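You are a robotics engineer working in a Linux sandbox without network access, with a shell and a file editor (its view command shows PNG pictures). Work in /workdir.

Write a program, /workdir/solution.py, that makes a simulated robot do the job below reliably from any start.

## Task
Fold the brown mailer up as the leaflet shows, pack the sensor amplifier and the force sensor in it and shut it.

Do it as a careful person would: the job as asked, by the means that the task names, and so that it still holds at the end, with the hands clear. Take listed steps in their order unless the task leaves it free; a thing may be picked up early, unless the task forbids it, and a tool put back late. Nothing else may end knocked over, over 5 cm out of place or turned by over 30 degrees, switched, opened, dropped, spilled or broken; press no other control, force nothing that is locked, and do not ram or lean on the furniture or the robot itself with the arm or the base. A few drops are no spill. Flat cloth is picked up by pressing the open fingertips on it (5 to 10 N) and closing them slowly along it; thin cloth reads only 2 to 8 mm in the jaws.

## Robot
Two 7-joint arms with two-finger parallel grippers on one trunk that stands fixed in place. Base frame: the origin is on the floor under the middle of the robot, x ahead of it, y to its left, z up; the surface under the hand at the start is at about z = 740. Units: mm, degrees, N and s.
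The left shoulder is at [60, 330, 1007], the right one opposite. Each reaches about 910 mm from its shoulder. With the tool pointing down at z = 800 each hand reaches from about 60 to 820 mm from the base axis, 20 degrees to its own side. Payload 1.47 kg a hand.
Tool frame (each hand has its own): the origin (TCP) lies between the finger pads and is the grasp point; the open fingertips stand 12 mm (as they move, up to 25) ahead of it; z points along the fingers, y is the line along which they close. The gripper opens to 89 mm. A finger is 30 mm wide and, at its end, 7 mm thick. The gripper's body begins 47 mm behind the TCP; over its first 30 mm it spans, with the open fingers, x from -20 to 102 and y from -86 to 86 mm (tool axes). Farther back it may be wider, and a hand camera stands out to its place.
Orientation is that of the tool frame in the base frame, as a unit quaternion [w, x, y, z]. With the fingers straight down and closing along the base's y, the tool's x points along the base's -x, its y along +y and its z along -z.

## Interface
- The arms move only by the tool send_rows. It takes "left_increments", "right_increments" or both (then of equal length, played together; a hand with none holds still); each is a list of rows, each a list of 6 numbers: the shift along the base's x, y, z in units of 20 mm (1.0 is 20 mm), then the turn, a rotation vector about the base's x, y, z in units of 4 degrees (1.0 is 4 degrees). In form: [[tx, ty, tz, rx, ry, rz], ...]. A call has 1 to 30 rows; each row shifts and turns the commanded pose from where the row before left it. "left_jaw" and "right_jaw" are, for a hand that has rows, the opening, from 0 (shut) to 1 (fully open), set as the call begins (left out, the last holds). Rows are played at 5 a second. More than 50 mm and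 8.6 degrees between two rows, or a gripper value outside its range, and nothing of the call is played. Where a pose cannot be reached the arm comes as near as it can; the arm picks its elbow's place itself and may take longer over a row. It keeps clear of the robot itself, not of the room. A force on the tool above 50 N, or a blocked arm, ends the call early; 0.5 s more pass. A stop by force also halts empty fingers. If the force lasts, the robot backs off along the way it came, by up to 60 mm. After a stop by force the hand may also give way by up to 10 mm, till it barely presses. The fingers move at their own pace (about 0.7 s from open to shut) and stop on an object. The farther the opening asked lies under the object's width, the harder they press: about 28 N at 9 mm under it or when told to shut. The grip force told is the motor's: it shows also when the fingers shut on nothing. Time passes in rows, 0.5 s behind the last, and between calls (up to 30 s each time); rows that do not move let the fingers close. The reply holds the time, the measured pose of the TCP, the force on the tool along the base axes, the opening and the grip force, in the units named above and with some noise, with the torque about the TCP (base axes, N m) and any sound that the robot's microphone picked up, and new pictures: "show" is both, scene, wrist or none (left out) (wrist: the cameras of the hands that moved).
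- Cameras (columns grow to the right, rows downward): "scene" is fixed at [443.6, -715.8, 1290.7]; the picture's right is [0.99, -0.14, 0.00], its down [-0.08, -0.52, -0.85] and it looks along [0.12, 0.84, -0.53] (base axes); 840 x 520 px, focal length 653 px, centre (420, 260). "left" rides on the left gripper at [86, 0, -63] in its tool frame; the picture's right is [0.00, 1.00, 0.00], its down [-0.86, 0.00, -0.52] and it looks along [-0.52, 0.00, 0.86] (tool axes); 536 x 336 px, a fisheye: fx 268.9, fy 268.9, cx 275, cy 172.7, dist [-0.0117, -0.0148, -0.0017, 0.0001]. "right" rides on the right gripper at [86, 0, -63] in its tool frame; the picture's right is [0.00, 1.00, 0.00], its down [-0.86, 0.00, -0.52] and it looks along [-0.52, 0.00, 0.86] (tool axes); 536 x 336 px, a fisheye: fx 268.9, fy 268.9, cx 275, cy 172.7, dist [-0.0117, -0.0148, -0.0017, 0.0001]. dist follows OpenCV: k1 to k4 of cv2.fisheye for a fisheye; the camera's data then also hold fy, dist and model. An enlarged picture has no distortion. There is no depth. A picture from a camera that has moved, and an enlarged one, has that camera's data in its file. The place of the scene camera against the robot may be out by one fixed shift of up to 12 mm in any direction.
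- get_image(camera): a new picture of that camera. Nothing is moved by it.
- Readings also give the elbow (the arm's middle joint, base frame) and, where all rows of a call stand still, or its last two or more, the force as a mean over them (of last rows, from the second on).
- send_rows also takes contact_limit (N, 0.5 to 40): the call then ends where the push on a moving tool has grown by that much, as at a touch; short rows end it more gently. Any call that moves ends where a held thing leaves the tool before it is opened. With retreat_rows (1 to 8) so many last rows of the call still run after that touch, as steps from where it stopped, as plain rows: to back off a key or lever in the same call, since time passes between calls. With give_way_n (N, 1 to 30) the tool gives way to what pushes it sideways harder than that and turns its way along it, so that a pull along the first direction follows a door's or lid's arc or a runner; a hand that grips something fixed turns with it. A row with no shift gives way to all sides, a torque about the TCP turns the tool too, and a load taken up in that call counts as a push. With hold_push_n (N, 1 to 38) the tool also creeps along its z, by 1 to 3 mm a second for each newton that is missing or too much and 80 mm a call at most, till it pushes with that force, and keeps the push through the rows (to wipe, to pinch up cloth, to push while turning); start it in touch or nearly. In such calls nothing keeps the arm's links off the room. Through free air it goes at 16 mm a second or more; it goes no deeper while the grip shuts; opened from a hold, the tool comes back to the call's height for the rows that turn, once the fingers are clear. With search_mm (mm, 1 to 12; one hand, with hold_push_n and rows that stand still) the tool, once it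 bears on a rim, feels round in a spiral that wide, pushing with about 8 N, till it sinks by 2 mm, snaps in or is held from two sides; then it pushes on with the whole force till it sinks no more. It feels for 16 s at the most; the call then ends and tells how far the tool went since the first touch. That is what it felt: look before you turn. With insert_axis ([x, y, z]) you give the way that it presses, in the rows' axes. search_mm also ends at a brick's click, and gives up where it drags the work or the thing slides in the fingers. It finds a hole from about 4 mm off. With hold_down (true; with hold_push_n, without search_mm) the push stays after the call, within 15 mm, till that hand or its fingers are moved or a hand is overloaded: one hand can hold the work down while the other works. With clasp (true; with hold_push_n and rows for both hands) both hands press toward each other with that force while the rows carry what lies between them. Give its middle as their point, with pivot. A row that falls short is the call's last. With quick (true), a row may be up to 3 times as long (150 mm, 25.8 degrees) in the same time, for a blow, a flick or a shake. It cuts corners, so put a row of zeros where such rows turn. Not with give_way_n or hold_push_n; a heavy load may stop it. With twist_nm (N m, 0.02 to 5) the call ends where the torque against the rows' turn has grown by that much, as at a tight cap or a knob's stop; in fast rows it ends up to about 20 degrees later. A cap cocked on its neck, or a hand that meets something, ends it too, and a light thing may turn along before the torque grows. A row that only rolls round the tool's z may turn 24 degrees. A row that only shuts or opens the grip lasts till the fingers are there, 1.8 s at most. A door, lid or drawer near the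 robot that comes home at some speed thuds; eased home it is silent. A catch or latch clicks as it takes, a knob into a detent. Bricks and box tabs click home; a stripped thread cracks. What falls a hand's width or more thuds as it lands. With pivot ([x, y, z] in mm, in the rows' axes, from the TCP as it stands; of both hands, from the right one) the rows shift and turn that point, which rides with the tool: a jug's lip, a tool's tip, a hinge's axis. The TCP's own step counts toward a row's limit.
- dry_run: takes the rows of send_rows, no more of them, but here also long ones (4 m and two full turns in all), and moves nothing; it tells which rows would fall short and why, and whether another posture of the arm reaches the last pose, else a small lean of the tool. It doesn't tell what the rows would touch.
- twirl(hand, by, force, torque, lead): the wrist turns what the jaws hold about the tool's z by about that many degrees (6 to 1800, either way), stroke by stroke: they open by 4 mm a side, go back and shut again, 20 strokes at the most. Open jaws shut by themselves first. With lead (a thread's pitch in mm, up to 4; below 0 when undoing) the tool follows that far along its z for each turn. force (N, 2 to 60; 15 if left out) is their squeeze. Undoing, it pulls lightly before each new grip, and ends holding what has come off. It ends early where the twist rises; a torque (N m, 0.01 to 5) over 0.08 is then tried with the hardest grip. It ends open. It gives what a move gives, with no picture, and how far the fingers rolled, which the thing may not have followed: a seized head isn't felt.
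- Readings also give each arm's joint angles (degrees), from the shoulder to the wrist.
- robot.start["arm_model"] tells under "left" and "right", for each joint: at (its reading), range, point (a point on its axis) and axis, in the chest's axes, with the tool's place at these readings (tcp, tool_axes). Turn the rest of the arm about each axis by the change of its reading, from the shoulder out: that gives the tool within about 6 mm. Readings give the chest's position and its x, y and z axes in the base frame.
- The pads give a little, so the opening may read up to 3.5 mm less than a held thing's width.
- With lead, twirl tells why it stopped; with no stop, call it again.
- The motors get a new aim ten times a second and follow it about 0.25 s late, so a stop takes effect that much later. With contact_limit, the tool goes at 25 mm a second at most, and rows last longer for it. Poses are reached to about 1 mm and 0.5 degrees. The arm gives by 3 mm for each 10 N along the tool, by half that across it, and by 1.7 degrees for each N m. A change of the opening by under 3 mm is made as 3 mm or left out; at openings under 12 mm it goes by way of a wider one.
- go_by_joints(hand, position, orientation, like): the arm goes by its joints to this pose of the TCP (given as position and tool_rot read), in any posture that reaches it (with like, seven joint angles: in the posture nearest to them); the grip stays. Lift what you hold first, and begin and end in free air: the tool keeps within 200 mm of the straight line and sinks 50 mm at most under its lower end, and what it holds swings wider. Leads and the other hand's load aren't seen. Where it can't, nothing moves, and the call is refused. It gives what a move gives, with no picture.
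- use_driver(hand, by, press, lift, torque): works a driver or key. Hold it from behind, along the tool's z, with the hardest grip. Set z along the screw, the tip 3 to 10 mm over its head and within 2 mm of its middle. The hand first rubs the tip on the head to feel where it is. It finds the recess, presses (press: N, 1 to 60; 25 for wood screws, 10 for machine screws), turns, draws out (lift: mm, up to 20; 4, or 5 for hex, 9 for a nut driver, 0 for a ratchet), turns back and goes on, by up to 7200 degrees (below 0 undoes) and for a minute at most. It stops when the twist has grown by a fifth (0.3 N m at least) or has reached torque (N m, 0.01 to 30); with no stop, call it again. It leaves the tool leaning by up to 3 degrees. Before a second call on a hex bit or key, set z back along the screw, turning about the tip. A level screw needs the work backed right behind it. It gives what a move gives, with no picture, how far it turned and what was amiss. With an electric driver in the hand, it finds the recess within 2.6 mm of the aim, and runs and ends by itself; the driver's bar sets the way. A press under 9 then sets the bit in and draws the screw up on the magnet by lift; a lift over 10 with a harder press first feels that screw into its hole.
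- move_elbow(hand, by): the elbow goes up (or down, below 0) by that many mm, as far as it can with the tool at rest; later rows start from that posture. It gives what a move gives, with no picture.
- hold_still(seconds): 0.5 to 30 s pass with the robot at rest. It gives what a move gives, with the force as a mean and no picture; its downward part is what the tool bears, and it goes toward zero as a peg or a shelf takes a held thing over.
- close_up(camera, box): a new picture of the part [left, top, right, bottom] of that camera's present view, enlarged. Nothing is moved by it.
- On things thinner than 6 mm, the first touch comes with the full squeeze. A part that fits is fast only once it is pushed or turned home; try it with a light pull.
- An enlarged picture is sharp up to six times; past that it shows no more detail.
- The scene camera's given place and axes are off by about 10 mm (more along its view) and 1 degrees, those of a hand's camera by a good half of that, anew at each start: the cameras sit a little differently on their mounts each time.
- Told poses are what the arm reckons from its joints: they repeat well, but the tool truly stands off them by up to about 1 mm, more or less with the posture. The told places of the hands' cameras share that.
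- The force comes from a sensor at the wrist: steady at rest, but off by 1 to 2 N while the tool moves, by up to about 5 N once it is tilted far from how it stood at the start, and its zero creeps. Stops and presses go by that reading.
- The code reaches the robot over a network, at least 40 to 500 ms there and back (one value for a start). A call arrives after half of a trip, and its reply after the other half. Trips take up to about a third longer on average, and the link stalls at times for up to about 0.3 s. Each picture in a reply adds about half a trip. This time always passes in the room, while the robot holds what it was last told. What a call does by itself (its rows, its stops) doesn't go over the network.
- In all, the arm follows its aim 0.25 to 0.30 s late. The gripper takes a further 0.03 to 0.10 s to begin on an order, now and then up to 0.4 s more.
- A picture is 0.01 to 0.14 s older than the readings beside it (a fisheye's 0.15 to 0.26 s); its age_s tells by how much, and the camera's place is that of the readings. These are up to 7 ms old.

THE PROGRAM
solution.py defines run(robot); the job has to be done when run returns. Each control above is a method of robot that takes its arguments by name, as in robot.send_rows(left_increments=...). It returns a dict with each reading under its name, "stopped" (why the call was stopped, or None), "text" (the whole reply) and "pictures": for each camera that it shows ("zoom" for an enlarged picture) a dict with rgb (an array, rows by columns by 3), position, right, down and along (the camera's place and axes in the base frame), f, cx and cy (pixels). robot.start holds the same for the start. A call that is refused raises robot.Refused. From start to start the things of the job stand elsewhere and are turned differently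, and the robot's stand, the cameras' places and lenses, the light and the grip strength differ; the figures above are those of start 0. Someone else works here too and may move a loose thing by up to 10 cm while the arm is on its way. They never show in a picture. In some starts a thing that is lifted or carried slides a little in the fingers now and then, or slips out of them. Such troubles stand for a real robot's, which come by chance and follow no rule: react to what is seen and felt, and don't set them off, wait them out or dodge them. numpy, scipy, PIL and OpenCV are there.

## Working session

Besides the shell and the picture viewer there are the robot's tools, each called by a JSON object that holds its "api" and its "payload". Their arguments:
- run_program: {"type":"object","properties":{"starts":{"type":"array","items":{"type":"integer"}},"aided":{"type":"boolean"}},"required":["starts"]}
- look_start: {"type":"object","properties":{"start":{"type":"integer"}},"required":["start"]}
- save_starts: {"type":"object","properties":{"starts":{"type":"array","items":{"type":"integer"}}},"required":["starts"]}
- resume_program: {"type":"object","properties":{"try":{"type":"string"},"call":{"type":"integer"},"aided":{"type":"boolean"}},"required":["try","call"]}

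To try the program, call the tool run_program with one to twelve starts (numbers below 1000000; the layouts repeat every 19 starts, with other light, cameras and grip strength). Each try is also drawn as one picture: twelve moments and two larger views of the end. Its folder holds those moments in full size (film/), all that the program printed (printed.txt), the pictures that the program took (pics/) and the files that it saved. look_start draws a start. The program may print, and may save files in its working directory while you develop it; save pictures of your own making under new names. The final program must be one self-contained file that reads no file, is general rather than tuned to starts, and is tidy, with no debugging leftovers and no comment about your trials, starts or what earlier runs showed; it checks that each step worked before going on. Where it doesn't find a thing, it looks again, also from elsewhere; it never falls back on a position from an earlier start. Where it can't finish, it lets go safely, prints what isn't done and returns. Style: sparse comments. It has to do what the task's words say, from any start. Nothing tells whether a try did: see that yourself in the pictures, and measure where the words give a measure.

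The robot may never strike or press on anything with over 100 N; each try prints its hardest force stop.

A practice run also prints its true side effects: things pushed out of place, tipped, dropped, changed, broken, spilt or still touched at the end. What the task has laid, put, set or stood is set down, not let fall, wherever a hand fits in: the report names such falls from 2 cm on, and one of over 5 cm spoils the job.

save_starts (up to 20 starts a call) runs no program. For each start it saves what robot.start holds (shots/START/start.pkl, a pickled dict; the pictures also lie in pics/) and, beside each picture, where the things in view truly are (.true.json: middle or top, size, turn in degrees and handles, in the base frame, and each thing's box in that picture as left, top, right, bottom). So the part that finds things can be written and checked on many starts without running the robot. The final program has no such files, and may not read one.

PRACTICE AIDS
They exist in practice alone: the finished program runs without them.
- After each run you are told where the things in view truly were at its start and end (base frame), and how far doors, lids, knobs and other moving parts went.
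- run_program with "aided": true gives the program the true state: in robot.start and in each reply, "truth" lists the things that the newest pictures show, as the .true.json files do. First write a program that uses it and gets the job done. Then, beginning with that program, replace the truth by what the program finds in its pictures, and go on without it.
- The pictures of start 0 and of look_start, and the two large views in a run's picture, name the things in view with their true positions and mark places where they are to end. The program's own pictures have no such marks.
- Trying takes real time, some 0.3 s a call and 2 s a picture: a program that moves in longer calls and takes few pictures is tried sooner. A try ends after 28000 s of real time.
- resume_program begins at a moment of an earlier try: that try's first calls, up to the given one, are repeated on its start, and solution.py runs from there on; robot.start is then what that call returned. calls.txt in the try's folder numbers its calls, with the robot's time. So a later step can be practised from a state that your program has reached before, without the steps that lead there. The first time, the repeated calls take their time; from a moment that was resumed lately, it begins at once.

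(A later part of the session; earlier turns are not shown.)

View /workdir/v/a.png

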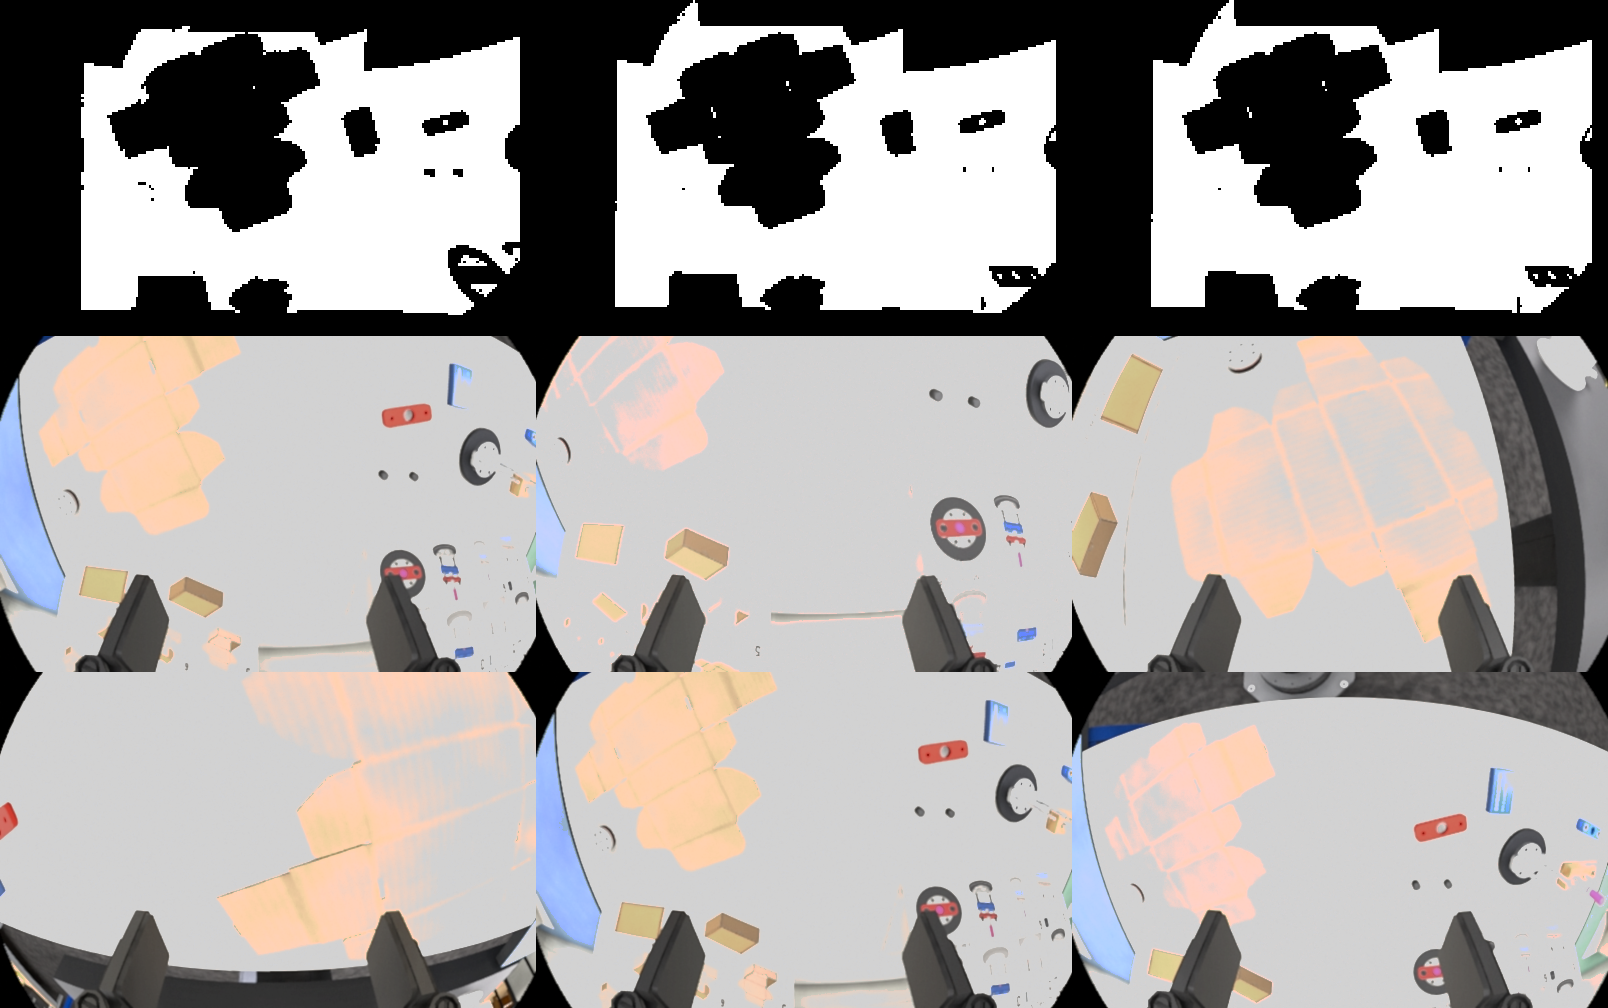

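```bash
cd /workdir && ls && cat fin.sh rp.sh && cat see.py
```

```text
core.py
dev.py
devx.py
e1.py
e10.py
e2.py
e3.py
e4.py
e5.py
e6.py
e7.py
e8.py
e9.py
ev.py
ex.sh
fin.sh
fk.py
fold.py
geo.py
gr.py
job.py
lay.py
lid.py
mk.py
mock.py
model.py
mont.py
old
outl.py
pack.py
pics
rect.py
rp.sh
runs
see.py
shots
solution.py
start0
t1.py
t10.py
t11.py
t12.py
t13.py
t14.py
t15.py
t16.py
t17.py
t18.py
t19.py
t2.py
t20.py
t21.py
t22.py
t3.py
t4.py
t5.py
t6.py
t7.py
t8.py
t9.py
truth.json
v
vt.py
x1.py
x10.py
x11.py
x12.py
x13.py
x14.py
x15.py
x16.py
x17.py
x2.py
x3.py
x4.py
x5.py
x6.py
x7.py
x8.py
x9.py
xa.py
zm.py
# sh fin.sh : final build without the development hooks
cat core.py see.py fold.py lid.py pack.py job.py | grep -v "DEV\." | python3 -c "
import sys,re
print(re.sub(r'\n{4,}','\n\n\n',sys.stdin.read()).rstrip())" > solution.py
python3 -m pyflakes solution.py; python3 -c "import solution"; wc -l solution.py
# sh rp.sh [first last [rundir]] : development build
cat core.py see.py fold.py lid.py pack.py job.py devx.py > solution.py
if [ -n "$1" ]; then echo "Dev.FIRST,Dev.LAST=$1,$2" >> solution.py; fi
if [ -n "$3" ]; then echo "Dev.STATE='$(cat $3/state$1.txt)'" >> solution.py; python3 -c "
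import pickle,base64;print('resume at call',pickle.loads(base64.b64decode(open('$3/state$1.txt').read()))['n'])"; fi
python3 -m pyflakes solution.py 2>/dev/null; python3 -c "import solution"


def symmetric(half):
    return half + [(u, -v) for u, v in half[::-1]]


def strip(u0, u1, v0, v1):
    return [(u0, v0), (u1, v0), (u1, v1), (u0, v1)]


def blank_panels():
    """Each panel's parent, a point and the direction of its hinge, and its outline in the flat blank."""
    ear = [(48.2, 78.3), (48.2, 116), (52, 119.7), (86.2, 119.7), (100.7, 95), (101.8, 78.3)]
    wing = [(106, 72.4), (107, 81), (109.6, 87.5), (115.4, 97.3), (122.6, 105.7), (132.3, 114.2), (143, 122.3), (170.6, 122.3), (188.6, 72.4)]
    panels = {
        "base": (None, (0, 0), (0, 0), strip(-46, 46.2, -80.6, 80.6)),
        "front": ("base", (-46, 0), (0, 1), symmetric([(-92.7, 2.4), (-97, 8.8), (-103.3, 11), (-103.3, 78.3), (-46, 78.3)])),
        "back": ("base", (46.2, 0), (0, -1), strip(46.2, 104.2, -78.3, 78.3)),
        "lid": ("back", (104.2, 0), (0, -1), strip(104.2, 194, -72.4, 72.4)),
        "tuck": ("lid", (194, 0), (0, -1), symmetric([(194, 68.7), (220, 68.7), (231, 66.3), (239.5, 60.5), (244.2, 53), (245.8, 44)])),
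    }
    for hand, side in SIDE.items():
        for name, parent, hinge, outline in (
            ("front ear", "front", 78.3, [(-u, v) for u, v in ear]),
            ("back ear", "back", 78.3, ear),
            ("wing", "lid", 72.4, wing),
            ("outer", "base", 80.6, strip(-46.5, 46.5, 80.6, 138.8)),
            ("top", hand + " outer", 138.8, strip(-43.5, 43.5, 138.8, 143.6)),
            ("inner", hand + " top", 143.6, [(-43.3, 143.6), (43.3, 143.6), (40.3, 199.4), (-40.3, 199.4)]),
        ):
            panels[hand + " " + name] = parent, (0, side * hinge), (side, 0), [(u, side * v) for u, v in outline]
    return panels


def border(outline, spacing=4.0):
    """Points along a flat outline, with the outward direction at each."""
    corners = np.array([(u, v, 0.0) for u, v in outline])
    sense = np.sign(np.cross(corners, np.roll(corners, -1, 0))[:, 2].sum())
    points, outward = [], []
    for a, b in zip(corners, np.roll(corners, -1, 0)):
        length = np.linalg.norm(b - a)
        count = max(1, round(length / spacing))
        points += [a + (b - a) * (k + 0.5) / count for k in range(count)]
        outward += [sense * np.cross(b - a, UP) / length] * count
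    return np.array(points), np.array(outward)


PANELS = blank_panels()
BORDERS = {name: border(panel[3]) for name, panel in PANELS.items()}
PANEL_ENDS = np.cumsum([len(points) for points, _ in BORDERS.values()])[:-1]
MOUNT_SPREAD = [0.7, 0.7, 0.7, 5, 5, 8, 0.3]
POSE_SPREAD = [0.1, 0.1, 0.1, 0.6, 0.6, 0.6, 0.01]


def panel_frames(place, folds):
    """The rotation and shift that take each panel from the flat blank to where it is."""
    frames = {None: (about_z(place[2]), np.array([place[0], place[1], TABLE + CARD / 2]))}
    for name, (parent, point, axis, _) in PANELS.items():
        (rot, shift), point = frames[parent], np.array([*point, 0.0])
        own = rot @ turn(np.array([*axis, 0.0]) * folds[name]) if folds.get(name) else rot
        frames[name] = own, shift + rot @ point - own @ point
    return frames


def mailer_rim(place, folds):
    """Rows of (point, outward direction, offset to one face) along the edges of all panels."""
    frames, rows = panel_frames(place, folds), []
    for name, (points, outward) in BORDERS.items():
        rot, shift = frames[name]
        rows.append(np.stack([points @ rot.T + shift, outward @ rot.T, np.tile(rot[:, 2] * CARD / 2, (len(points), 1))], 1))
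    return np.vstack(rows)


def balanced(rgb):
    """The picture's colours as shares of the table's white."""
    rgb = rgb.astype(np.float32)
    dimmest = rgb.min(2)
    white = np.median(rgb[dimmest >= np.percentile(dimmest, 90)], axis=0)
    if white.min() > 250:
        # Overexposure cuts a colour's strongest channel off; what the weakest one lacks tells how much is lost.
        red, green, blue = np.moveaxis(rgb.copy(), -1, 0)
        gain = 130 / np.clip(np.percentile(green - blue, 96), 12, 130) - 1
        rgb[..., 0] += (red > 250) * np.minimum(gain * (green - blue), 1.5 * blue - red).clip(0)
        rgb[..., 2] += (blue > 250) * np.minimum(4 * (green - red), 100).clip(0)
    return rgb / white


def brownness(rgb):
    return (rgb[..., 0] - rgb[..., 2]) / (rgb.sum(-1) + 0.1)


def is_card(rgb):
    return (brownness(rgb) > 0.09) & (rgb[..., 1] > 0.55 * rgb[..., 0]) & (rgb[..., 1] > rgb[..., 2]) & (rgb.sum(-1) > 0.4)


def is_bare(rgb):
    return (np.abs(brownness(rgb)) < 0.07) & (rgb.min(-1) > 0.35)


def is_blue(rgb):
    return (brownness(rgb) < -0.11) & (rgb[..., 2] > 1.2 * rgb[..., 1])


def grid(low, high, cell, height=0.0):
    x, y = np.meshgrid(np.arange(low[0], high[0], cell), np.arange(low[1], high[1], cell), indexing="ij")
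    return np.stack([x, y, np.full(x.shape, TABLE + height)], -1)


def fill(shape, polygons):
    mask = np.zeros(shape[:2], np.uint8)
    for polygon in polygons:
        cv2.fillPoly(mask, [np.round(np.asarray(polygon) * 8).astype(np.int32)], 1, shift=3)
    return mask


class View:
    """A hand camera's picture.

    Its told axes, place and focal length are corrected by the camera's mount and by this one pose's error.
    """

    def __init__(self, picture, mount):
        self.picture, self.mount, self.pose_error = picture, mount, np.zeros(7)
        self.axes = np.array([picture[key] for key in ("right", "down", "along")], float)
        self.rgb = balanced(picture["rgb"])
        card, grey = is_card(self.rgb).astype(np.uint8), np.log(self.rgb.mean(-1) + 0.05)
        self.evidence = card * 1.0 - is_bare(self.rgb)
        detail = np.abs(cv2.GaussianBlur(grey, None, 0.6) - cv2.GaussianBlur(grey, None, 1.6))
        self.roughness = cv2.blur(detail * cv2.morphologyEx(card, cv2.MORPH_CLOSE, np.ones((5, 5))), (3, 3))

    def project(self, points, nudge=0):
        mount, picture = self.mount + self.pose_error + nudge, self.picture
        x, y, z = np.moveaxis(((points - picture["position"]) @ self.axes.T - mount[3:6]) @ turn(mount[:3]), -1, 0)
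        off = np.hypot(x, y) + 1e-9
        angle = np.minimum(np.arctan2(off, z), 1.4)
        scale = angle * np.polyval([*picture["dist"][::-1], 1], angle ** 2) / off * (1 + mount[6] / 100)
        return np.stack([picture["cx"] + picture["f"] * scale * x, picture["cy"] + picture["fy"] * scale * y], -1)

    def colours(self, pixels):
        """White-balanced colours at a two-dimensional array of pixels; black outside the picture."""
        return cv2.remap(self.rgb, pixels.astype(np.float32), None, cv2.INTER_LINEAR)

    def overhead(self, points):
        return self.colours(self.project(points))

    def cover(self, points):
        return fill(self.rgb.shape, np.split(self.project(points), PANEL_ENDS))

    def edges(self, rim, reach):
        """Finds the edges between card and table near the model's outline.

        Gives the rim's rows that matched, the face that shows at each, the edges' pixels and normals,
        and how many rows could have matched.
        """
        points, outward, thickness = rim.transpose(1, 0, 2)
        pixels = self.project(points)
        tangent = self.project(points + np.cross(outward, thickness)) - pixels
        normal = tangent[:, ::-1] * [1, -1] / (np.linalg.norm(tangent, axis=1, keepdims=True) + 1e-9)
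        out, face = (((self.project(points + step) - pixels) * normal).sum(1, keepdims=True) for step in (outward, thickness))
        normal, face = normal * np.sign(out), np.sign(face * out)
        pixels = self.project(points + face * thickness)
        covered = self.cover(points + thickness) | self.cover(points - thickness)
        probes = pixels[:, None] + normal[:, None] * np.array([2.0, 3.5, 5.0])[:, None]
        exposed = cv2.remap(covered, probes.astype(np.float32), None, cv2.INTER_NEAREST, borderValue=1).max(1) == 0
        steps = np.arange(-reach - 3, reach + 3.1, 0.5)
        rgb = self.colours(pixels[:, None] + normal[:, None] * steps[:, None])
        drop = -ndimage.gaussian_filter1d(rgb[..., 0] - rgb[..., 2], 2.0, axis=1, order=1)[:, 5:-5]
        drop *= is_card(rgb[:, :-10]) & is_bare(rgb[:, 10:])
        at, rows = drop[:, 1:-1].argmax(1) + 1, np.arange(len(rim))
        before, peak, after = (drop[rows, at + k] for k in (-1, 0, 1))
        found = exposed & (peak > 0.006) & (peak >= before) & (peak >= after)
        offset = steps[at + 5] + 0.25 * (after - before) / (2 * peak - before - after + 1e-9)
        unhidden = (is_card(rgb) | is_bare(rgb))[:, [0, -1]].all(1)
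        return rows[found], face[found], (pixels + normal * offset[:, None])[found], normal[found], (exposed & unhidden).sum()


def search_blank(views, cell=4.0, half=68):
    """The place at which the flat blank covers the most brown and leaves the least around it."""
    points = grid((200, -550), (900, 450), cell, CARD)
    colours = [view.overhead(points) for view in views]
    evidence = np.mean([is_card(rgb) * 1.0 - is_bare(rgb) for rgb in colours], 0).astype(np.float32)
    found = []
    for angle in range(-180, 180, 4):
        shape = fill((2 * half + 1,) * 2, [(panel[3] @ about_z(angle)[:2, :2].T)[:, ::-1] / cell + half for panel in PANELS.values()])
        template = (2.0 * shape - cv2.dilate(shape, np.ones((11, 11), np.uint8))).astype(np.float32)
        score = cv2.filter2D(evidence, -1, template, borderType=cv2.BORDER_CONSTANT) / np.abs(template).sum()
        found.append((score.max(), *points[np.unravel_index(score.argmax(), score.shape)][:2], angle))
    return np.array(max(found)[1:])


def coverage(views, points):
    return sum((view.cover(points) * view.evidence).sum() for view in views)


def search_place(views, place, folds):
    """The place near this one at which the model covers the most brown."""
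    points = mailer_rim(np.zeros(3), folds)[:, 0]
    for step in (1, 0.3):
        places = place + step * np.mgrid[-4:5, -4:5, -3:4].reshape(3, -1).T * [25, 25, 10]
        place = max(places, key=lambda one: coverage(views, points @ about_z(one[2]).T + [*one[:2], 0]))
    return place


def search_folds(views, place, folds, free):
    for name in free:
        options = {change: {**folds, name: folds.get(name, 0) + change} for change in range(-90, 31, 5)}
        folds = options[max(options, key=lambda change: coverage(views, mailer_rim(place, options[change])[:, 0]) - 5 * abs(change))]
    return folds


def fold_by_cut_edge(views, place, folds, name):
    """Against other card a flap shows only by the flutes in its cut edge."""
    _, hinge, axis, _ = PANELS[name]
    points = BORDERS[name][0]
    points = points[np.abs(np.cross(points - [*hinge, 0], [*axis, 0])[:, 2]) > 6]

    def score(angle):
        rot, shift = panel_frames(place, {**folds, name: angle})[name]
        edge = points @ rot.T + shift
        edge = edge[None, edge[:, 2] >= min(TABLE + 35, np.median(edge[:, 2]))]
        return sum(cv2.remap(view.roughness, view.project(edge).astype(np.float32), None, cv2.INTER_LINEAR).mean() for view in views)

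    return max(range(0, 121, 2), key=score)


def fit_mailer(views, place, folds, free=(), mounts=(), reaches=(16, 8, 4, 3)):
    """Lays the model's outline on the pictures' edges by its place, the free folds and the given mounts.

    Gives the place, the folds and the share of the outline that fits in the worst of the newest four pictures.
    """
    model = np.r_[place, [folds.get(name, 0) for name in free]]
    corrections = [*mounts, *(view.pose_error for view in views)]
    for correction in corrections:
        correction[:] = 0
    expected = np.concatenate([model, *corrections])
    spread = np.r_[30, 30, 15, [8] * len(free), MOUNT_SPREAD * len(mounts), POSE_SPREAD * len(views)]

    def unpack(values):
        return values[:3], {**folds, **dict(zip(free, values[3:]))}

    def misses(change=0, nudge=0):
        rim = mailer_rim(*unpack(model + change))
        return np.concatenate([((view.project(rim[rows, 0] + face * rim[rows, 2], nudge) - pixels) * normal).sum(1)
                               for view, (rows, face, pixels, normal, _) in zip(views, matches)])

    for reach in reaches:
        matches = [view.edges(mailer_rim(*unpack(model)), reach) for view in views]
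        counts = [len(match[0]) for match in matches]
        for _ in range(4):
            miss = misses()
            by_model = np.transpose([misses(change=step) - miss for step in 0.1 * np.eye(len(model))]) / 0.1
            by_camera = np.transpose([misses(nudge=step) - miss for step in 0.1 * np.eye(7)]) / 0.1
            slopes = np.hstack([by_model] + [by_camera * np.repeat([one is view.mount or one is view.pose_error for view in views], counts)[:, None]
                                             for one in corrections])
            weighted = slopes.T / (max(1.0, reach / 3) ** 2 + miss ** 2)
            pull = weighted @ miss + (np.concatenate([model, *corrections]) - expected) / spread ** 2
            steps = np.linalg.solve(weighted @ slopes + np.diag(spread ** -2.0), pull)
            model -= steps[:len(model)]
            for correction, step in zip(corrections, steps[len(model):].reshape(-1, 7)):
                correction -= step
    fitting = np.split(np.abs(misses()) < 2, np.cumsum(counts)[:-1])
    return (*unpack(model), min((fits.sum() / match[4] for fits, match in zip(fitting[-4:], matches[-4:]) if match[4] >= 30), default=0))


def amplifiers(view, points, cell):
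    """Blue blocks of the amplifier's size, as (score, x, y, direction of the long side)."""
    top, foot = view.overhead(points + 17 * UP), view.overhead(points)
    hulls = []
    for rgb in (top, foot):
        mask = cv2.morphologyEx(is_blue(cv2.blur(rgb, (2 * int(1 / cell) + 1,) * 2)).astype(np.uint8), cv2.MORPH_OPEN, np.ones((3, 3), np.uint8))
        mask = cv2.morphologyEx(mask, cv2.MORPH_CLOSE, np.ones((int(8 / cell) | 1,) * 2, np.uint8))
        hulls.append(fill(mask.shape, [cv2.convexHull(contour) for contour in cv2.findContours(mask, cv2.RETR_EXTERNAL, cv2.CHAIN_APPROX_SIMPLE)[0]]))
    found = []
    for contour in cv2.findContours(hulls[0] & hulls[1], cv2.RETR_EXTERNAL, cv2.CHAIN_APPROX_SIMPLE)[0]:
        corners = cv2.boxPoints(cv2.minAreaRect(contour))[:, ::-1] * cell + points[0, 0, :2]
        short, long = sorted((corners[1] - corners[0], corners[2] - corners[1]), key=np.linalg.norm)
        error = np.hypot(np.linalg.norm(long) + cell - 70, np.linalg.norm(short) + cell - 42)
        if error < 20:
            around = foot[np.abs(np.linalg.norm(points[..., :2] - corners.mean(0), axis=2) - 55) < 6]
            if (is_bare(around) | is_card(around)).mean() > 0.3:
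                found.append((1 - error / 30, *corners.mean(0), np.degrees(np.arctan2(long[1], long[0]))))
    return found


def force_sensors(view, points, cell):
    """Pale discs with a ring of six dark holes, as (score, x, y, 0)."""
    rgb = view.overhead(points + 18.5 * UP)
    grey = np.log(rgb.mean(-1) + 0.1)
    holes = cv2.GaussianBlur(grey, None, 4 / cell) - cv2.GaussianBlur(grey, None, 1.3 / cell)
    pale = cv2.blur(((np.abs(brownness(rgb)) < 0.08) & (rgb.min(-1) > 0.25)).astype(np.float32), (int(30 / cell) | 1,) * 2)
    shifts = [np.float32([[1, 0, 19 / cell * cos(angle)], [0, 1, 19 / cell * sin(angle)]]) for angle in range(0, 360, 6)]
    ring = [cv2.warpAffine(holes, shift, holes.shape[::-1]) for shift in shifts]
    score = np.max([np.min(ring[k::10], 0) - np.max(ring[(k + 5) % 10::10], 0).clip(0) for k in range(10)], 0) * (pale > 0.7)
    peaks = (score == ndimage.maximum_filter(score, int(30 / cell))) & (score > 0.025)
    return [(min(1.0, 8 * score[i, j]), *points[i, j, :2], 0.0) for i, j in np.argwhere(peaks)]


class TableMap:
    """Where the table is bare, on a grid."""

    LOW, HIGH, CELL = (250, -520), (880, 480), 5.0

    def __init__(self, views):
        self.points = grid(self.LOW, self.HIGH, self.CELL)
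        bare = seen = 0
        for view in views:
            pixels, ray = view.project(self.points), self.points - view.picture["position"]
            clear_of_fingers = (pixels[..., 1] > 2) & (pixels[..., 1] < 0.66 * len(view.rgb))
            steep = np.linalg.norm(ray[..., :2], axis=2) < -1.3 * ray[..., 2]
            usable = clear_of_fingers & steep & (np.abs(pixels[..., 0] - view.picture["cx"]) < 215)
            bare, seen = bare + (usable & is_bare(view.colours(pixels))), seen + usable
        self.bare = bare > 0.7 * seen
        wide = ndimage.binary_opening(self.bare, np.ones((5, 5)))
        self.front_edge = self.LOW[0] + self.CELL * np.percentile([*wide.argmax(0)[wide.any(0)], len(wide)], 20)
        self.right_edge = self.LOW[1] + self.CELL * np.percentile([*wide.argmax(1)[wide.any(1)], 0], 35)

    def cell(self, spot):
        return tuple(np.clip(np.round((np.array(spot[:2]) - self.LOW) / self.CELL), 0, np.array(self.bare.shape) - 1).astype(int))

    def clearance(self, places, outlines):
        """The distance from these outlines at all of these places; below zero inside them."""
        polygons = [((outline @ about_z(place[2])[:2, :2].T + place[:2] - self.LOW) / self.CELL)[:, ::-1] for place in places for outline in outlines]
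        inside = fill(self.bare.shape, polygons) > 0
        return self.CELL * (ndimage.distance_transform_edt(~inside) - ndimage.distance_transform_edt(inside))


def view_pose(target, rot, distance):
    """The hand's pose from which its camera sees the target, clear of the fingers."""
    return np.array(target, float) - rot @ (LENS + distance * SIGHT), rot


class Eyes:
    def __init__(self, arms):
        self.arms = arms
        self.mounts = {hand: np.zeros(7) for hand in SIDE}

    def look(self, hands):
        self.arms.wait(0.6)
        return [View(self.arms.robot.get_image(camera=hand)["pictures"][hand], self.mounts[hand]) for hand in hands]

    def look_at_table(self, x, y, spread, yaw, lean, toward, distance):
        """Both hands look at once, to the left and to the right of a place."""
        poses = {hand: view_pose((x, y + side * spread, TABLE), attitude(side * yaw, lean, side * toward), distance) for hand, side in SIDE.items()}
        self.arms.move(poses, {LEFT: FULL, RIGHT: FULL})
        return self.look(SIDE)
```

```bash
cd /workdir && cat job.py && cat t22.py t17.py
```

```text
WORK = np.array([470.0, -55.0, 0.0])
RESTING = {hand: (np.array([440, 270 * side, 1000.0]), attitude(90 * side)) for hand, side in SIDE.items()}
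BLANK = [panel[3] for panel in PANELS.values()]
HANDS_ROOM = strip(-135, 130, -310, 310)
TABLE_LOOKS = [(560, -35, 165, 0, 5, 0, 390), (670, -45, 200, 0, 5, 180, 330)]
SPARE_LOOKS = [(440, -45, 230, 0, 10, 0, 380), (600, -45, 330, 0, 0, 0, 350), (720, -45, 140, 0, 12, 180, 350)]


class Job:
    def __init__(self, robot):
        self.arms, self.box = Arms(robot), Box()
        self.eyes = Eyes(self.arms)
        self.walls, self.packer, self.lid = (kind(self.arms, self.eyes, self.box) for kind in (Walls, Packer, Lid))
        self.items = Item("sensor amplifier", amplifiers, 42, 41, 55), Item("force sensor", force_sensors, 50, 25, 30)
        self.table = None

    def survey(self):
        """Finds the flat blank, the items and the bare table. The blank also shows how the cameras sit."""
        for attempt in range(4):
            views = [view for look in TABLE_LOOKS + SPARE_LOOKS[:attempt] for view in self.eyes.look_at_table(*look)]
            place = search_blank(views)
            x, y = np.clip(place[:2] + 50 * about_z(place[2])[:2, 0], (450, -130), (570, 80))
            views += self.eyes.look_at_table(x, y, 0, 90, 45, 90, 280) + self.eyes.look_at_table(x, y, 140, 180, 0, 0, 170)
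            self.box.place, self.box.folds, share = fit_mailer(views, place, {}, mounts=list(self.eyes.mounts.values()))
            for item in self.items:
                item.spot = item.see(views)
                DEV.item(item)
            DEV.compare(self.box.place, {}, (), share, views)
            if share > 0.5 and all(item.spot is not None for item in self.items):
                self.table = TableMap(views)
                # From here on the mailer is seen from the sides, as in these two pictures.
                for view in views[-4:-2]:
                    view.mount += view.pose_error
                return
        raise Unfinished("the blank and the two items were not all found")

    def packing_place(self):
        """Well on the table, and near its free right side, so that the left forearm has room too."""
        return np.array([np.clip(self.table.front_edge + 62, WORK[0], 510), np.clip(self.table.right_edge + 285, -115, WORK[1]), 0])

    def unwind(self):
        for hand in sorted(SIDE, key=lambda hand: SIDE[hand] * self.arms.aim[hand][0][1]):
            self.arms.go_by_joints(hand, RESTING[hand])

    def lay_out(self):
        """Slides the blank to where both hands reach it and clears the room around it."""
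        for _ in range(10):
            self.unwind()
            self.survey()
            self.walls.travel({hand: raised(self.arms.aim[hand], 100) for hand in SIDE})
            table, place = self.table, self.box.place
            in_place = np.all(np.abs(place - WORK) < (22, 22, 10))
            room = table.clearance([place if in_place else WORK, WORK, self.packing_place()], BLANK + [HANDS_ROOM])
            path = room if in_place else table.clearance(np.linspace(place, WORK, 12), BLANK)
            blank = table.clearance([place], BLANK)

            def hinders(item):
                cell = table.cell(item.spot)
                if in_place:
                    return room[cell] < item.room or self.packer.plan_grasp(item)[2] != PACKING_LEAN
                rides_along = blank[cell] < -8 and np.linalg.norm(item.spot[:2] - place[:2]) > 110 + item.radius
                return path[cell] < item.room and not rides_along

            in_way = list(filter(hinders, self.items))
            for item in in_way:
                apart = [np.linalg.norm(table.points[..., :2] - other.spot[:2], axis=2) > 120 for other in self.items if other is not item]
                self.packer.park(item, table, (path > item.room + 6) & apart[0], room < item.room + 6)
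            if in_way:
                self.walls.travel({hand: raised(self.arms.aim[hand], 100) for hand in SIDE})
            elif in_place:
                return self.unwind()
            else:
                self.walls.drag(WORK)
        raise Unfinished("the blank could not be brought within reach")

    def raise_walls(self):
        walls = self.walls
        for _ in range(3):
            if walls.raise_front(RIGHT) and walls.carry(RIGHT, WORK):
                break
            walls.travel({hand: raised(self.arms.aim[hand], 100) for hand in SIDE})
            self.lay_out()
        else:
            raise Unfinished("the front wall would not come up")
        walls.measure([LEFT], ("front",))
        walls.fold_until("back", 64, lambda: walls.swing(RIGHT), [LEFT], ("lid",))
        walls.fold_until("front", 76, lambda: walls.crease_front(RIGHT), [LEFT], ("back", "lid"))
        walls.pinch_front(RIGHT)
        walls.carry(RIGHT, self.packing_place())
        walls.measure([LEFT], ("back", "lid"))

    def fold_ears(self):
        walls = self.walls
        for hand in (LEFT, RIGHT):
            walls.pinch_front(OTHER[hand])
            walls.measure([hand], ("back", "lid"))
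            walls.fold_until(hand + " back ear", 68, lambda: walls.fold_ear(hand, 1), [hand], ("back", "lid"))
            walls.fold_until(hand + " front ear", 68, lambda: walls.fold_ear(hand, -1), [hand], ("back", "lid"))

    def roll_sides(self):
        walls = self.walls
        walls.fold_until("back", 79, lambda: walls.right_back_wall(RIGHT), [RIGHT], ("lid",))
        for hand in (RIGHT, LEFT):
            walls.pinch_front(OTHER[hand])
            walls.measure([hand], ("back", "lid"))
            walls.roll_side(hand)

    def pack(self):
        first, second = self.items
        self.packer.pack(first, 1)
        self.packer.pack(second, -np.sign(self.box.from_base([*first.spot[:2], 0])[1]))

    def fold_flaps(self):
        lid = self.lid
        lid.fold_until("left wing", 74, lambda: lid.fold_held_wing(LEFT), [LEFT], ("lid",), **HIGH_VIEW)
        lid.fold_until("tuck", 55, lambda: lid.fold_tuck(LEFT), [LEFT], ("lid",), **HIGH_VIEW)
        lid.fold_until("right wing", 74, lambda: lid.fold_free_wing(RIGHT), list(SIDE), ("lid",), **HIGH_VIEW)

    def shut(self):
        lid = self.lid
        lid.fold_until("lid", 70, lambda: lid.close(RIGHT), list(SIDE), **HIGH_VIEW)
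        lid.fold_until("lid", 80, lambda: lid.press_shut(RIGHT), [RIGHT], **LOW_VIEW)

    def stand_clear(self):
        self.lid.travel(RESTING)


def run(robot):
    job = Job(robot)
    DEV.attach(robot, job)
    steps = [
        ("laying the blank out", job.lay_out),
        ("raising the front and back wall", job.raise_walls),
        ("folding the ears in", job.fold_ears),
        ("rolling the side walls over", job.roll_sides),
        ("packing the amplifier and the force sensor", job.pack),
        ("folding the lid's wings and tuck", job.fold_flaps),
        ("shutting the lid", job.shut),
        ("taking the hands clear", job.stand_clear),
    ]
    steps = DEV.steps(steps)
    for index, (_, step) in enumerate(steps):
        try:
            step()
        except (Unfinished, robot.Refused) as reason:
            job.arms.let_go()
            print("Stopped because %s. Not done: %s." % (reason, "; ".join(name for name, _ in steps[index:])))
            return
    print("The mailer is folded, packed and shut.")
from vt import *
import sys
exec(open('pack.py').read().split('class Packer')[0])
items=Item("sensor amplifier", amplifiers, 42, 41, 55), Item("force sensor", force_sensors, 50, 25, 30)
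ims=[]
for run,spans in (('runs/079_start141',[(0,8),(8,18),(18,30),(30,44)]),('runs/081_start141',[(0,8),(11,19),(19,29),(29,41),(41,55)])):
  P=pics(run);M={h:np.zeros(7) for h in SIDE}
  for a,b in spans:
    V=[View(p,M[p['hand']]) for p in P[a:b]]
    place=search_blank(V[:-4]);pl,_,q=fit_mailer(V,place,{},mounts=list(M.values()));T=TableMap(V)
    print(pl,'%.2f'%q,[i.see(V) for i in items],M['left'],T.front_edge,T.right_edge)
    if a==0: ims.append(cv2.resize(T.bare.astype('u1')*255,None,fx=2.6,fy=2.6,interpolation=0)[:336,:536,None].repeat(3,2))
  if '081' in run: ims+=[draw(View(P[i],M['left']),mailer_rim(pl,{})[:0],None,1) for i in (11,13,15,17,19,23)]
V=[View(p,np.zeros(7)) for p in pics('runs/078_start122')[:8]];T=TableMap(V);ims.insert(0,cv2.resize(T.bare.astype('u1')*255,None,fx=2.6,fy=2.6,interpolation=0)[:336,:536,None].repeat(3,2))
ims=[cv2.copyMakeBorder(i,0,336-i.shape[0],0,536-i.shape[1],0) for i in ims]
cv2.imwrite('v/a.png',np.vstack([np.hstack(ims[i:i+3]) for i in (0,3,6)]))
import sys,os
os.environ['OMP_NUM_THREADS']=os.environ['OPENBLAS_NUM_THREADS']='1'
from ev import *
import vt
cv2.setNumThreads(1)
src=open('fold.py').read().split('class Walls')[0]+open('pack.py').read().split('class Packer')[0]
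exec(src,vt.__dict__)
class D:
    def say(s,*a):pass
    def compare(s,place,folds,free,share,views): s.last=place,folds,share
vt.DEV=D()
NEW=vt.balanced
def OLD(rgb):
    rgb=rgb.astype(np.float32);d=np.where(rgb.max(2)<250,rgb.min(2),0)
    return rgb/np.median(rgb[d>=np.percentile(d,90)],axis=0)
def job(a):
    run,level,old=a
    vt.balanced=OLD if old else NEW
    L=entries(run);l=[l for l in L if not l['folds'] and len(l['pics'])==2][-1]
    G={}
    for p in l['last8'][4:6]:
        m=p['rgb'].min(2);G[p['hand']]=level/np.median(p['rgb'][m>=np.percentile(m,90)][:,1]) if level else 1
    def view(p,M): return View({**p,'rgb':np.clip(p['rgb']*float(G[p['hand']]),0,255).astype('u1')},M[p['hand']])
    M={h:np.zeros(7) for h in SIDE};V=[view(p,M) for p in l['last8']]
    pl,_,q0=fit_mailer(V,search_blank(V[:4]),{},mounts=list(M.values()));e0=pl-l['true']
    items=vt.Item("sensor amplifier", amplifiers, 42, 41, 55), vt.Item("force sensor", force_sensors, 50, 25, 30)
    spots=[i.see(V) for i in items]
    for v in V[4:6]: v.mount+=v.pose_error
    E=[];Q=[];bad=[];packed=[]
    for k in L:
        if k['n']<=l['n'] or np.isnan(k['true'][0]): continue
        box=vt.Box();box.place,box.folds=np.array(k['prior'][0]),dict(k['prior'][1])
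        free=[n for n in k['folds'] if k['folds'][n]!=box.folds.get(n)]
        W=[view(p,M) for p in k['pics']]
        vt.Worker(None,None,box).locate(W,free);place,folds,q=vt.DEV.last
        E.append(place-k['true']);Q.append(q)
        for n in free:
            if abs(folds[n]-k['angles'].get(n,k['folds'][n]))>(4 if n=='back' else 9): bad.append('%d %s %.0f/%.0f'%(k['n'],n,folds[n],k['angles'].get(n,k['folds'][n])))
        if len(W)==2 and free==['lid'] and 'left outer' in folds and 'left wing' not in folds:
            packed.append(''.join('-+'[i.see(W,box.place,(90,110),CARD,0.8) is not None] for i in items))
    E=np.abs(E)
    return '%s %3d %s flat %s q%.2f %s | max %s mean %s qmin %.2f qmed %.2f %s %s'%(run[5:],level,'old' if old else 'new',e0.round(1),q0,[s if s is None else s[:2].round().astype(int).tolist() for s in spots],E.max(0).round(1),E.mean(0).round(1),min(Q),np.median(Q),packed,bad)
if __name__=='__main__':
    from multiprocessing import Pool
    A=[(glob.glob('runs/'+r)[0],lv,o) for r in sys.argv[1].split(',') for lv,o in eval(sys.argv[2])]
    with Pool(os.cpu_count()) as p:
        for r in p.imap(job,A): print(r,flush=True)
```

```bash
cd /workdir && cat pack.py && cat vt.py && nproc && python3 t22.py
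```

```text
PACKING_LEAN, GRIP_HEIGHT, CARRY_HEIGHT = 16, 12, 42


class Item:
    """A thing to pack. Its spot is x, y and the direction across which it is gripped."""

    def __init__(self, name, detect, width, radius, room):
        self.name, self.detect, self.width, self.radius, self.room = name, detect, width, radius, room
        self.round = width == 2 * radius
        self.spot, self.seat = None, 0.0

    def see(self, views, around=(590, -20), extent=(300, 480), height=0.0, cell=1.5):
        """The spot on which the pictures agree best, if any."""
        points = grid(np.subtract(around[:2], extent), np.add(around[:2], extent), cell, height)
        found = np.array([one for view in views for one in self.detect(view, points, cell)]).reshape(-1, 4)
        near = np.linalg.norm(found[:, None, 1:3] - found[:, 1:3], axis=2) < 25
        support = near @ found[:, 0] + 0.01 * found[:, 0]
        return found[support.argmax(), 1:] if support.max(initial=0) > 0.45 else None

    def grasp(self, spot, height, lean=PACKING_LEAN):
        rot = about_z(spot[2]) @ attitude(0, lean, 180)
        return np.array([spot[0], spot[1], TABLE + height]) - (tip_ahead(self.width) - 4) * rot[:, 2], rot


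class Packer(Worker):
    def route(self, hand, goal, height, jaws=None):
        """Goes there at this height of the TCP, and around the lid if that is up."""
        start, side, legs = self.arms.aim[hand], SIDE[hand], []
        if "back" not in self.box.folds or np.linalg.norm(goal[0][:2] - start[0][:2]) < 40:
            return self.travel({hand: goal}, jaws, height)
        for position, rot in (start, goal):
            u, v, z = self.box.from_base(position)
            z = max(z, height)
            spots = [(u, v, z), (u, side * max(250, side * v), z)]
            if abs(v) < 130 and u < BACK:
                spots[1:] = (-18, v, z), (-18, 135 * side, z), (-18, 150 * side, height), (-18, 250 * side, height)
            legs.append([(self.box.to_base(spot), rot) for spot in spots])
        return self.arms.move({hand: legs[0] + legs[1][::-1] + [goal]}, jaws)

    def stand_by(self, hand):
        """Takes the idle hand out of the way, to where it sees the mailer once that stands."""
        aside = np.array([430, WORK[1] + 330 * SIDE[hand], TABLE + 170]), attitude(0)
        self.route(hand, self.box.view(hand, (-15, 50, 20)) if "back" in self.box.folds else aside, 130, {hand: 0})

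    def search(self, item):
        self.arms.move({hand: (np.r_[position[:2], max(position[2], TABLE + 240)], rot) for hand, (position, rot) in self.arms.aim.items()})
        views = []
        for look in TABLE_LOOKS + SPARE_LOOKS:
            views += self.eyes.look_at_table(*look)
            item.spot = item.see(views)
            DEV.item(item)
            if item.spot is not None:
                return
        raise Unfinished("the %s is nowhere to be seen" % item.name)

    def plan_grasp(self, item):
        """The hand, the spot with the direction of that hand's grip, and the lean at which it reaches."""
        hand = LEFT if item.spot[1] > WORK[1] else RIGHT
        side, (x, y, direction) = SIDE[hand], item.spot
        if item.round:
            direction = np.clip(np.degrees(np.arctan2(y - 330 * side, x - 60)), -20, 20)
        spot = np.array([x, y, side * ((side * direction + 30) % 180 - 30)])
        leans = PACKING_LEAN, 0, 28, -15, 38, -30
        return hand, spot, leans[int(np.argmax([min(10, spare_reach(hand, item.grasp(spot, 85, lean))) for lean in leans]))]

    def holds(self, hand, item):
        return abs(self.arms.width(hand) - item.width + 1) < 5

    def seat(self, hand, item, spot, height):
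        """How far the hand's camera sees the held item off the spot, along the width of the fingers."""
        seen = item.see(self.eyes.look([hand]), spot, (70, 70), height - GRIP_HEIGHT, 0.8)
        DEV.held(item, seen, spot)
        return item.seat if seen is None else (seen[:2] - spot[:2]) @ about_z(spot[2])[:2, 0]

    def pick(self, item):
        """Takes the item and lifts it; gives the hand and its lean."""
        arms = self.arms
        for _ in range(8):
            hand, spot, lean = self.plan_grasp(item)
            self.stand_by(OTHER[hand])
            self.route(hand, item.grasp(spot, 85, lean), 110, {hand: item.width + 30})
            item.spot = item.see(self.eyes.look([hand]), spot, (150, 150), cell=0.8)
            DEV.item(item)
            if item.spot is None:
                self.search(item)
                continue
            same_hand, now, _ = self.plan_grasp(item)
            if same_hand != hand or np.abs(now - spot).max() > 12:
                continue
            arms.move({hand: item.grasp(now, 32, lean)}, step=25)
            if arms.move({hand: item.grasp(now, GRIP_HEIGHT, lean)}, step=5, contact_limit=6):
                arms.grip(hand, 0)
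                if self.holds(hand, item):
                    item.seat = np.clip(self.seat(hand, item, now, GRIP_HEIGHT), -6, 6)
                    arms.move({hand: item.grasp(now, CARRY_HEIGHT, lean)}, step=15)
                if self.holds(hand, item):
                    return hand, lean
            arms.grip(hand, FULL)
            arms.move({hand: item.grasp(now, 85, lean)})
        raise Unfinished("the %s could not be picked up" % item.name)

    def set_down(self, item, hand, lean, goal, floor, height, opening):
        """Carries the held item over the goal and lowers it there; tells whether it is out of the hand."""
        arms, aim = self.arms, np.array(goal, float)
        self.route(hand, item.grasp(goal, height, lean), CARRY_HEIGHT + 20)
        if self.holds(hand, item):
            aim[:2] -= (self.seat(hand, item, goal, height) - item.seat) * about_z(goal[2])[:2, 0]
            arms.move({hand: item.grasp(aim, height, lean)})
            arms.move({hand: item.grasp(aim, floor + GRIP_HEIGHT - 5, lean)}, step=5, contact_limit=4)
            DEV.show('set', [hand])
        if self.holds(hand, item) and arms.pose(hand)[0][2] > item.grasp(aim, floor + GRIP_HEIGHT + 12, lean)[0][2]:
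            arms.move({hand: item.grasp(aim, height, lean)}, step=20)
            return False
        arms.grip(hand, item.width + opening)
        arms.move({hand: (np.r_[arms.aim[hand][0][:2], TABLE + 110], arms.aim[hand][1])}, step=20)
        item.spot = np.array(goal, float)
        return True

    def park(self, item, table, allowed, unwanted):
        """Moves the item to the nearest bare place that is allowed, and if possible not unwanted."""
        own = np.linalg.norm(table.points[..., :2] - item.spot[:2], axis=2)
        bare = table.CELL * ndimage.distance_transform_edt(table.bare | (own < item.radius + 8))
        fits = allowed & (bare > item.radius + 10)
        cost = own + table.points[..., 0] + 1000 * unwanted - 3 * np.minimum(bare, item.radius + 30)
        spots = [np.r_[point[:2], 0] for point in table.points[fits][np.argsort(cost[fits])]]
        hand, _, lean = self.plan_grasp(item)
        spot = next((spot for spot in spots if min(spare_reach(hand, item.grasp(spot, 85, angle)) for angle in (lean, PACKING_LEAN)) > 20), None)
        if spot is None:
            raise Unfinished("there is no room for the %s" % item.name)
        DEV.say('park', item.name, item.spot, spot)
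        if not self.set_down(item, *self.pick(item), spot, 0, CARRY_HEIGHT, 20):
            raise Unfinished("the %s could not be set aside" % item.name)

    def pack(self, item, side):
        box = self.box

        def put_in():
            hand, lean = self.pick(item)
            for _ in range(2 if lean == PACKING_LEAN else 0):
                self.measure([OTHER[hand]], ("lid",), target=(-15, 50, 20))
                if self.set_down(item, hand, lean, np.r_[box.to_base((3, 28.5 * side, 0))[:2], box.place[2]], CARD, 88, 5):
                    break
            else:
                # Where the side flap lay, the table is bare and within easy reach.
                self.set_down(item, hand, lean, np.r_[box.to_base((0, 190 * SIDE[hand], 0))[:2], 0], 0, CARRY_HEIGHT, 20)
            self.stand_by(hand)

        def packed():
            item.spot = item.see(self.measure(list(SIDE), ("lid",), target=(-20, 0, 0), lean=35), box.place, (90, 110), CARD, 0.8)
            DEV.say('packed?', item.name, item.spot is not None and np.r_[box.from_base([*item.spot[:2], 0])[:2], item.spot[2]])
            if item.spot is not None and np.all(np.abs(box.from_base([*item.spot[:2], 0])[:2]) < (25, 56)):
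                return True
            self.search(item)
            return False

        self.repeat(put_in, packed, "the %s would not go in" % item.name, 5)
import json,glob,pickle,time
exec(open('core.py').read()+open('see.py').read())
np.set_printoptions(precision=2, suppress=True, linewidth=200)
from mont import mont
def load(f):
    j=json.load(open(f[:-4]+'.json'));j={k:(np.array(v) if isinstance(v,list) else v) for k,v in j.items()}
    j['rgb']=cv2.imread(f)[...,::-1].copy();j['hand']=f[:-4].split('_')[-1];j['name']=f.split('/')[-1][:-4];return j
def pics(run,skip0=True):
    return [load(f) for f in sorted(glob.glob(run+'/pics/*.png')) if ('/000_' not in f or not skip0) and f.endswith(('left.png','right.png'))]
FIX={'front wall':(-46,0),'back wall':(46.2,0),'left outer wall':(0,80.6),'right outer wall':(0,-80.6),'lid':(104.2,0),'tuck flap':(194,0),'left wall top':(0,138.8),'right wall top':(0,-138.8),'left inner wall':(0,143.6),'right inner wall':(0,-143.6)}
def true_place(T):
    A=[(0,0)];B=[T['brown mailer']['centre'][:2]]
    for n,p in FIX.items():
        if 'brown mailer '+n in T: A.append(p);B.append(T['brown mailer '+n]['pivot'][:2])
    A=np.array(A,float);B=np.array(B,float);x=A-A.mean(0);y=B-B.mean(0)
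    a=np.degrees(np.arctan2((x[:,0]*y[:,1]-x[:,1]*y[:,0]).sum(),(x*y).sum())) if len(A)>2 else (T['brown mailer']['yaw']+180)%180-90
    return np.r_[(B-A@about_z(a)[:2,:2].T).mean(0),a]
def draw(view,rim,m=None,k=2):
    im=cv2.resize(np.clip(view.rgb[...,::-1]*210,0,255).astype('u1'),None,fx=k,fy=k,interpolation=cv2.INTER_CUBIC)
    for p in view.project(rim[:,0]): cv2.circle(im,tuple(int(x) for x in (p+.5)*k),1,(255,0,0),-1)
    if m:
        for p in m[2]: cv2.circle(im,tuple(int(x) for x in (p+.5)*k),1,(0,0,255),-1)
    return im
2
[ 437.64 -110.02   20.61] 0.59 [array([504.13, 166.64,  17.1 ]), array([ 615.5, -254. ,    0. ])] [ 0.09  0.38  0.27  3.81 -2.54  3.82 -0.22] 300.0 -365.0
[ 437.5  -110.32   20.62] 0.78 [array([505.78, 166.68,  18.43]), array([ 615.5, -254. ,    0. ])] [ 0.27  0.54  0.24  3.51 -1.55  6.46 -0.84] 285.0 -365.0
[ 437.37 -110.6    20.75] 0.51 [array([505.02, 166.68,  18.43]), array([ 615.5, -254. ,    0. ])] [ 0.08  0.31  0.09  4.86 -2.82  4.86 -0.63] 285.0 -370.0
[ 437.65 -110.37   20.71] 0.70 [array([502.99, 165.77,  16.7 ]), array([ 615.5, -254. ,    0. ])] [ 0.14  0.44  0.12  3.9  -2.23  4.5  -0.47] 280.0 -370.0
[ 437.61 -110.05   20.64] 0.58 [array([504.38, 166.64,  16.7 ]), array([ 615.5, -254. ,    0. ])] [ 0.1   0.35  0.23  4.07 -2.55  3.71 -0.18] 300.0 -365.0
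[ 437.5  -110.07   20.64] 0.50 [None, array([ 615.5, -254. ,    0. ])] [ 0.1   0.35  0.32  4.17 -2.26  3.83 -0.36] 300.0 -365.0
[ 437.64 -110.31   20.68] 0.67 [array([416., 427., 180.]), array([ 615.5, -254. ,    0. ])] [ 0.22  0.42  0.21  3.97 -1.99  4.05 -0.3 ] 285.0 -365.0
[ 437.33 -110.54   20.68] 0.51 [None, array([ 615.5, -254. ,    0. ])] [ 0.09  0.33  0.12  4.68 -2.72  4.44 -0.51] 290.0 -370.0
[ 437.57 -110.42   20.75] 0.50 [array([416.75, 426.25,   0.  ]), array([ 615.5, -254. ,    0. ])] [-0.01  0.38  0.06  4.1  -3.31  3.49 -0.28] 285.0 -365.0
```

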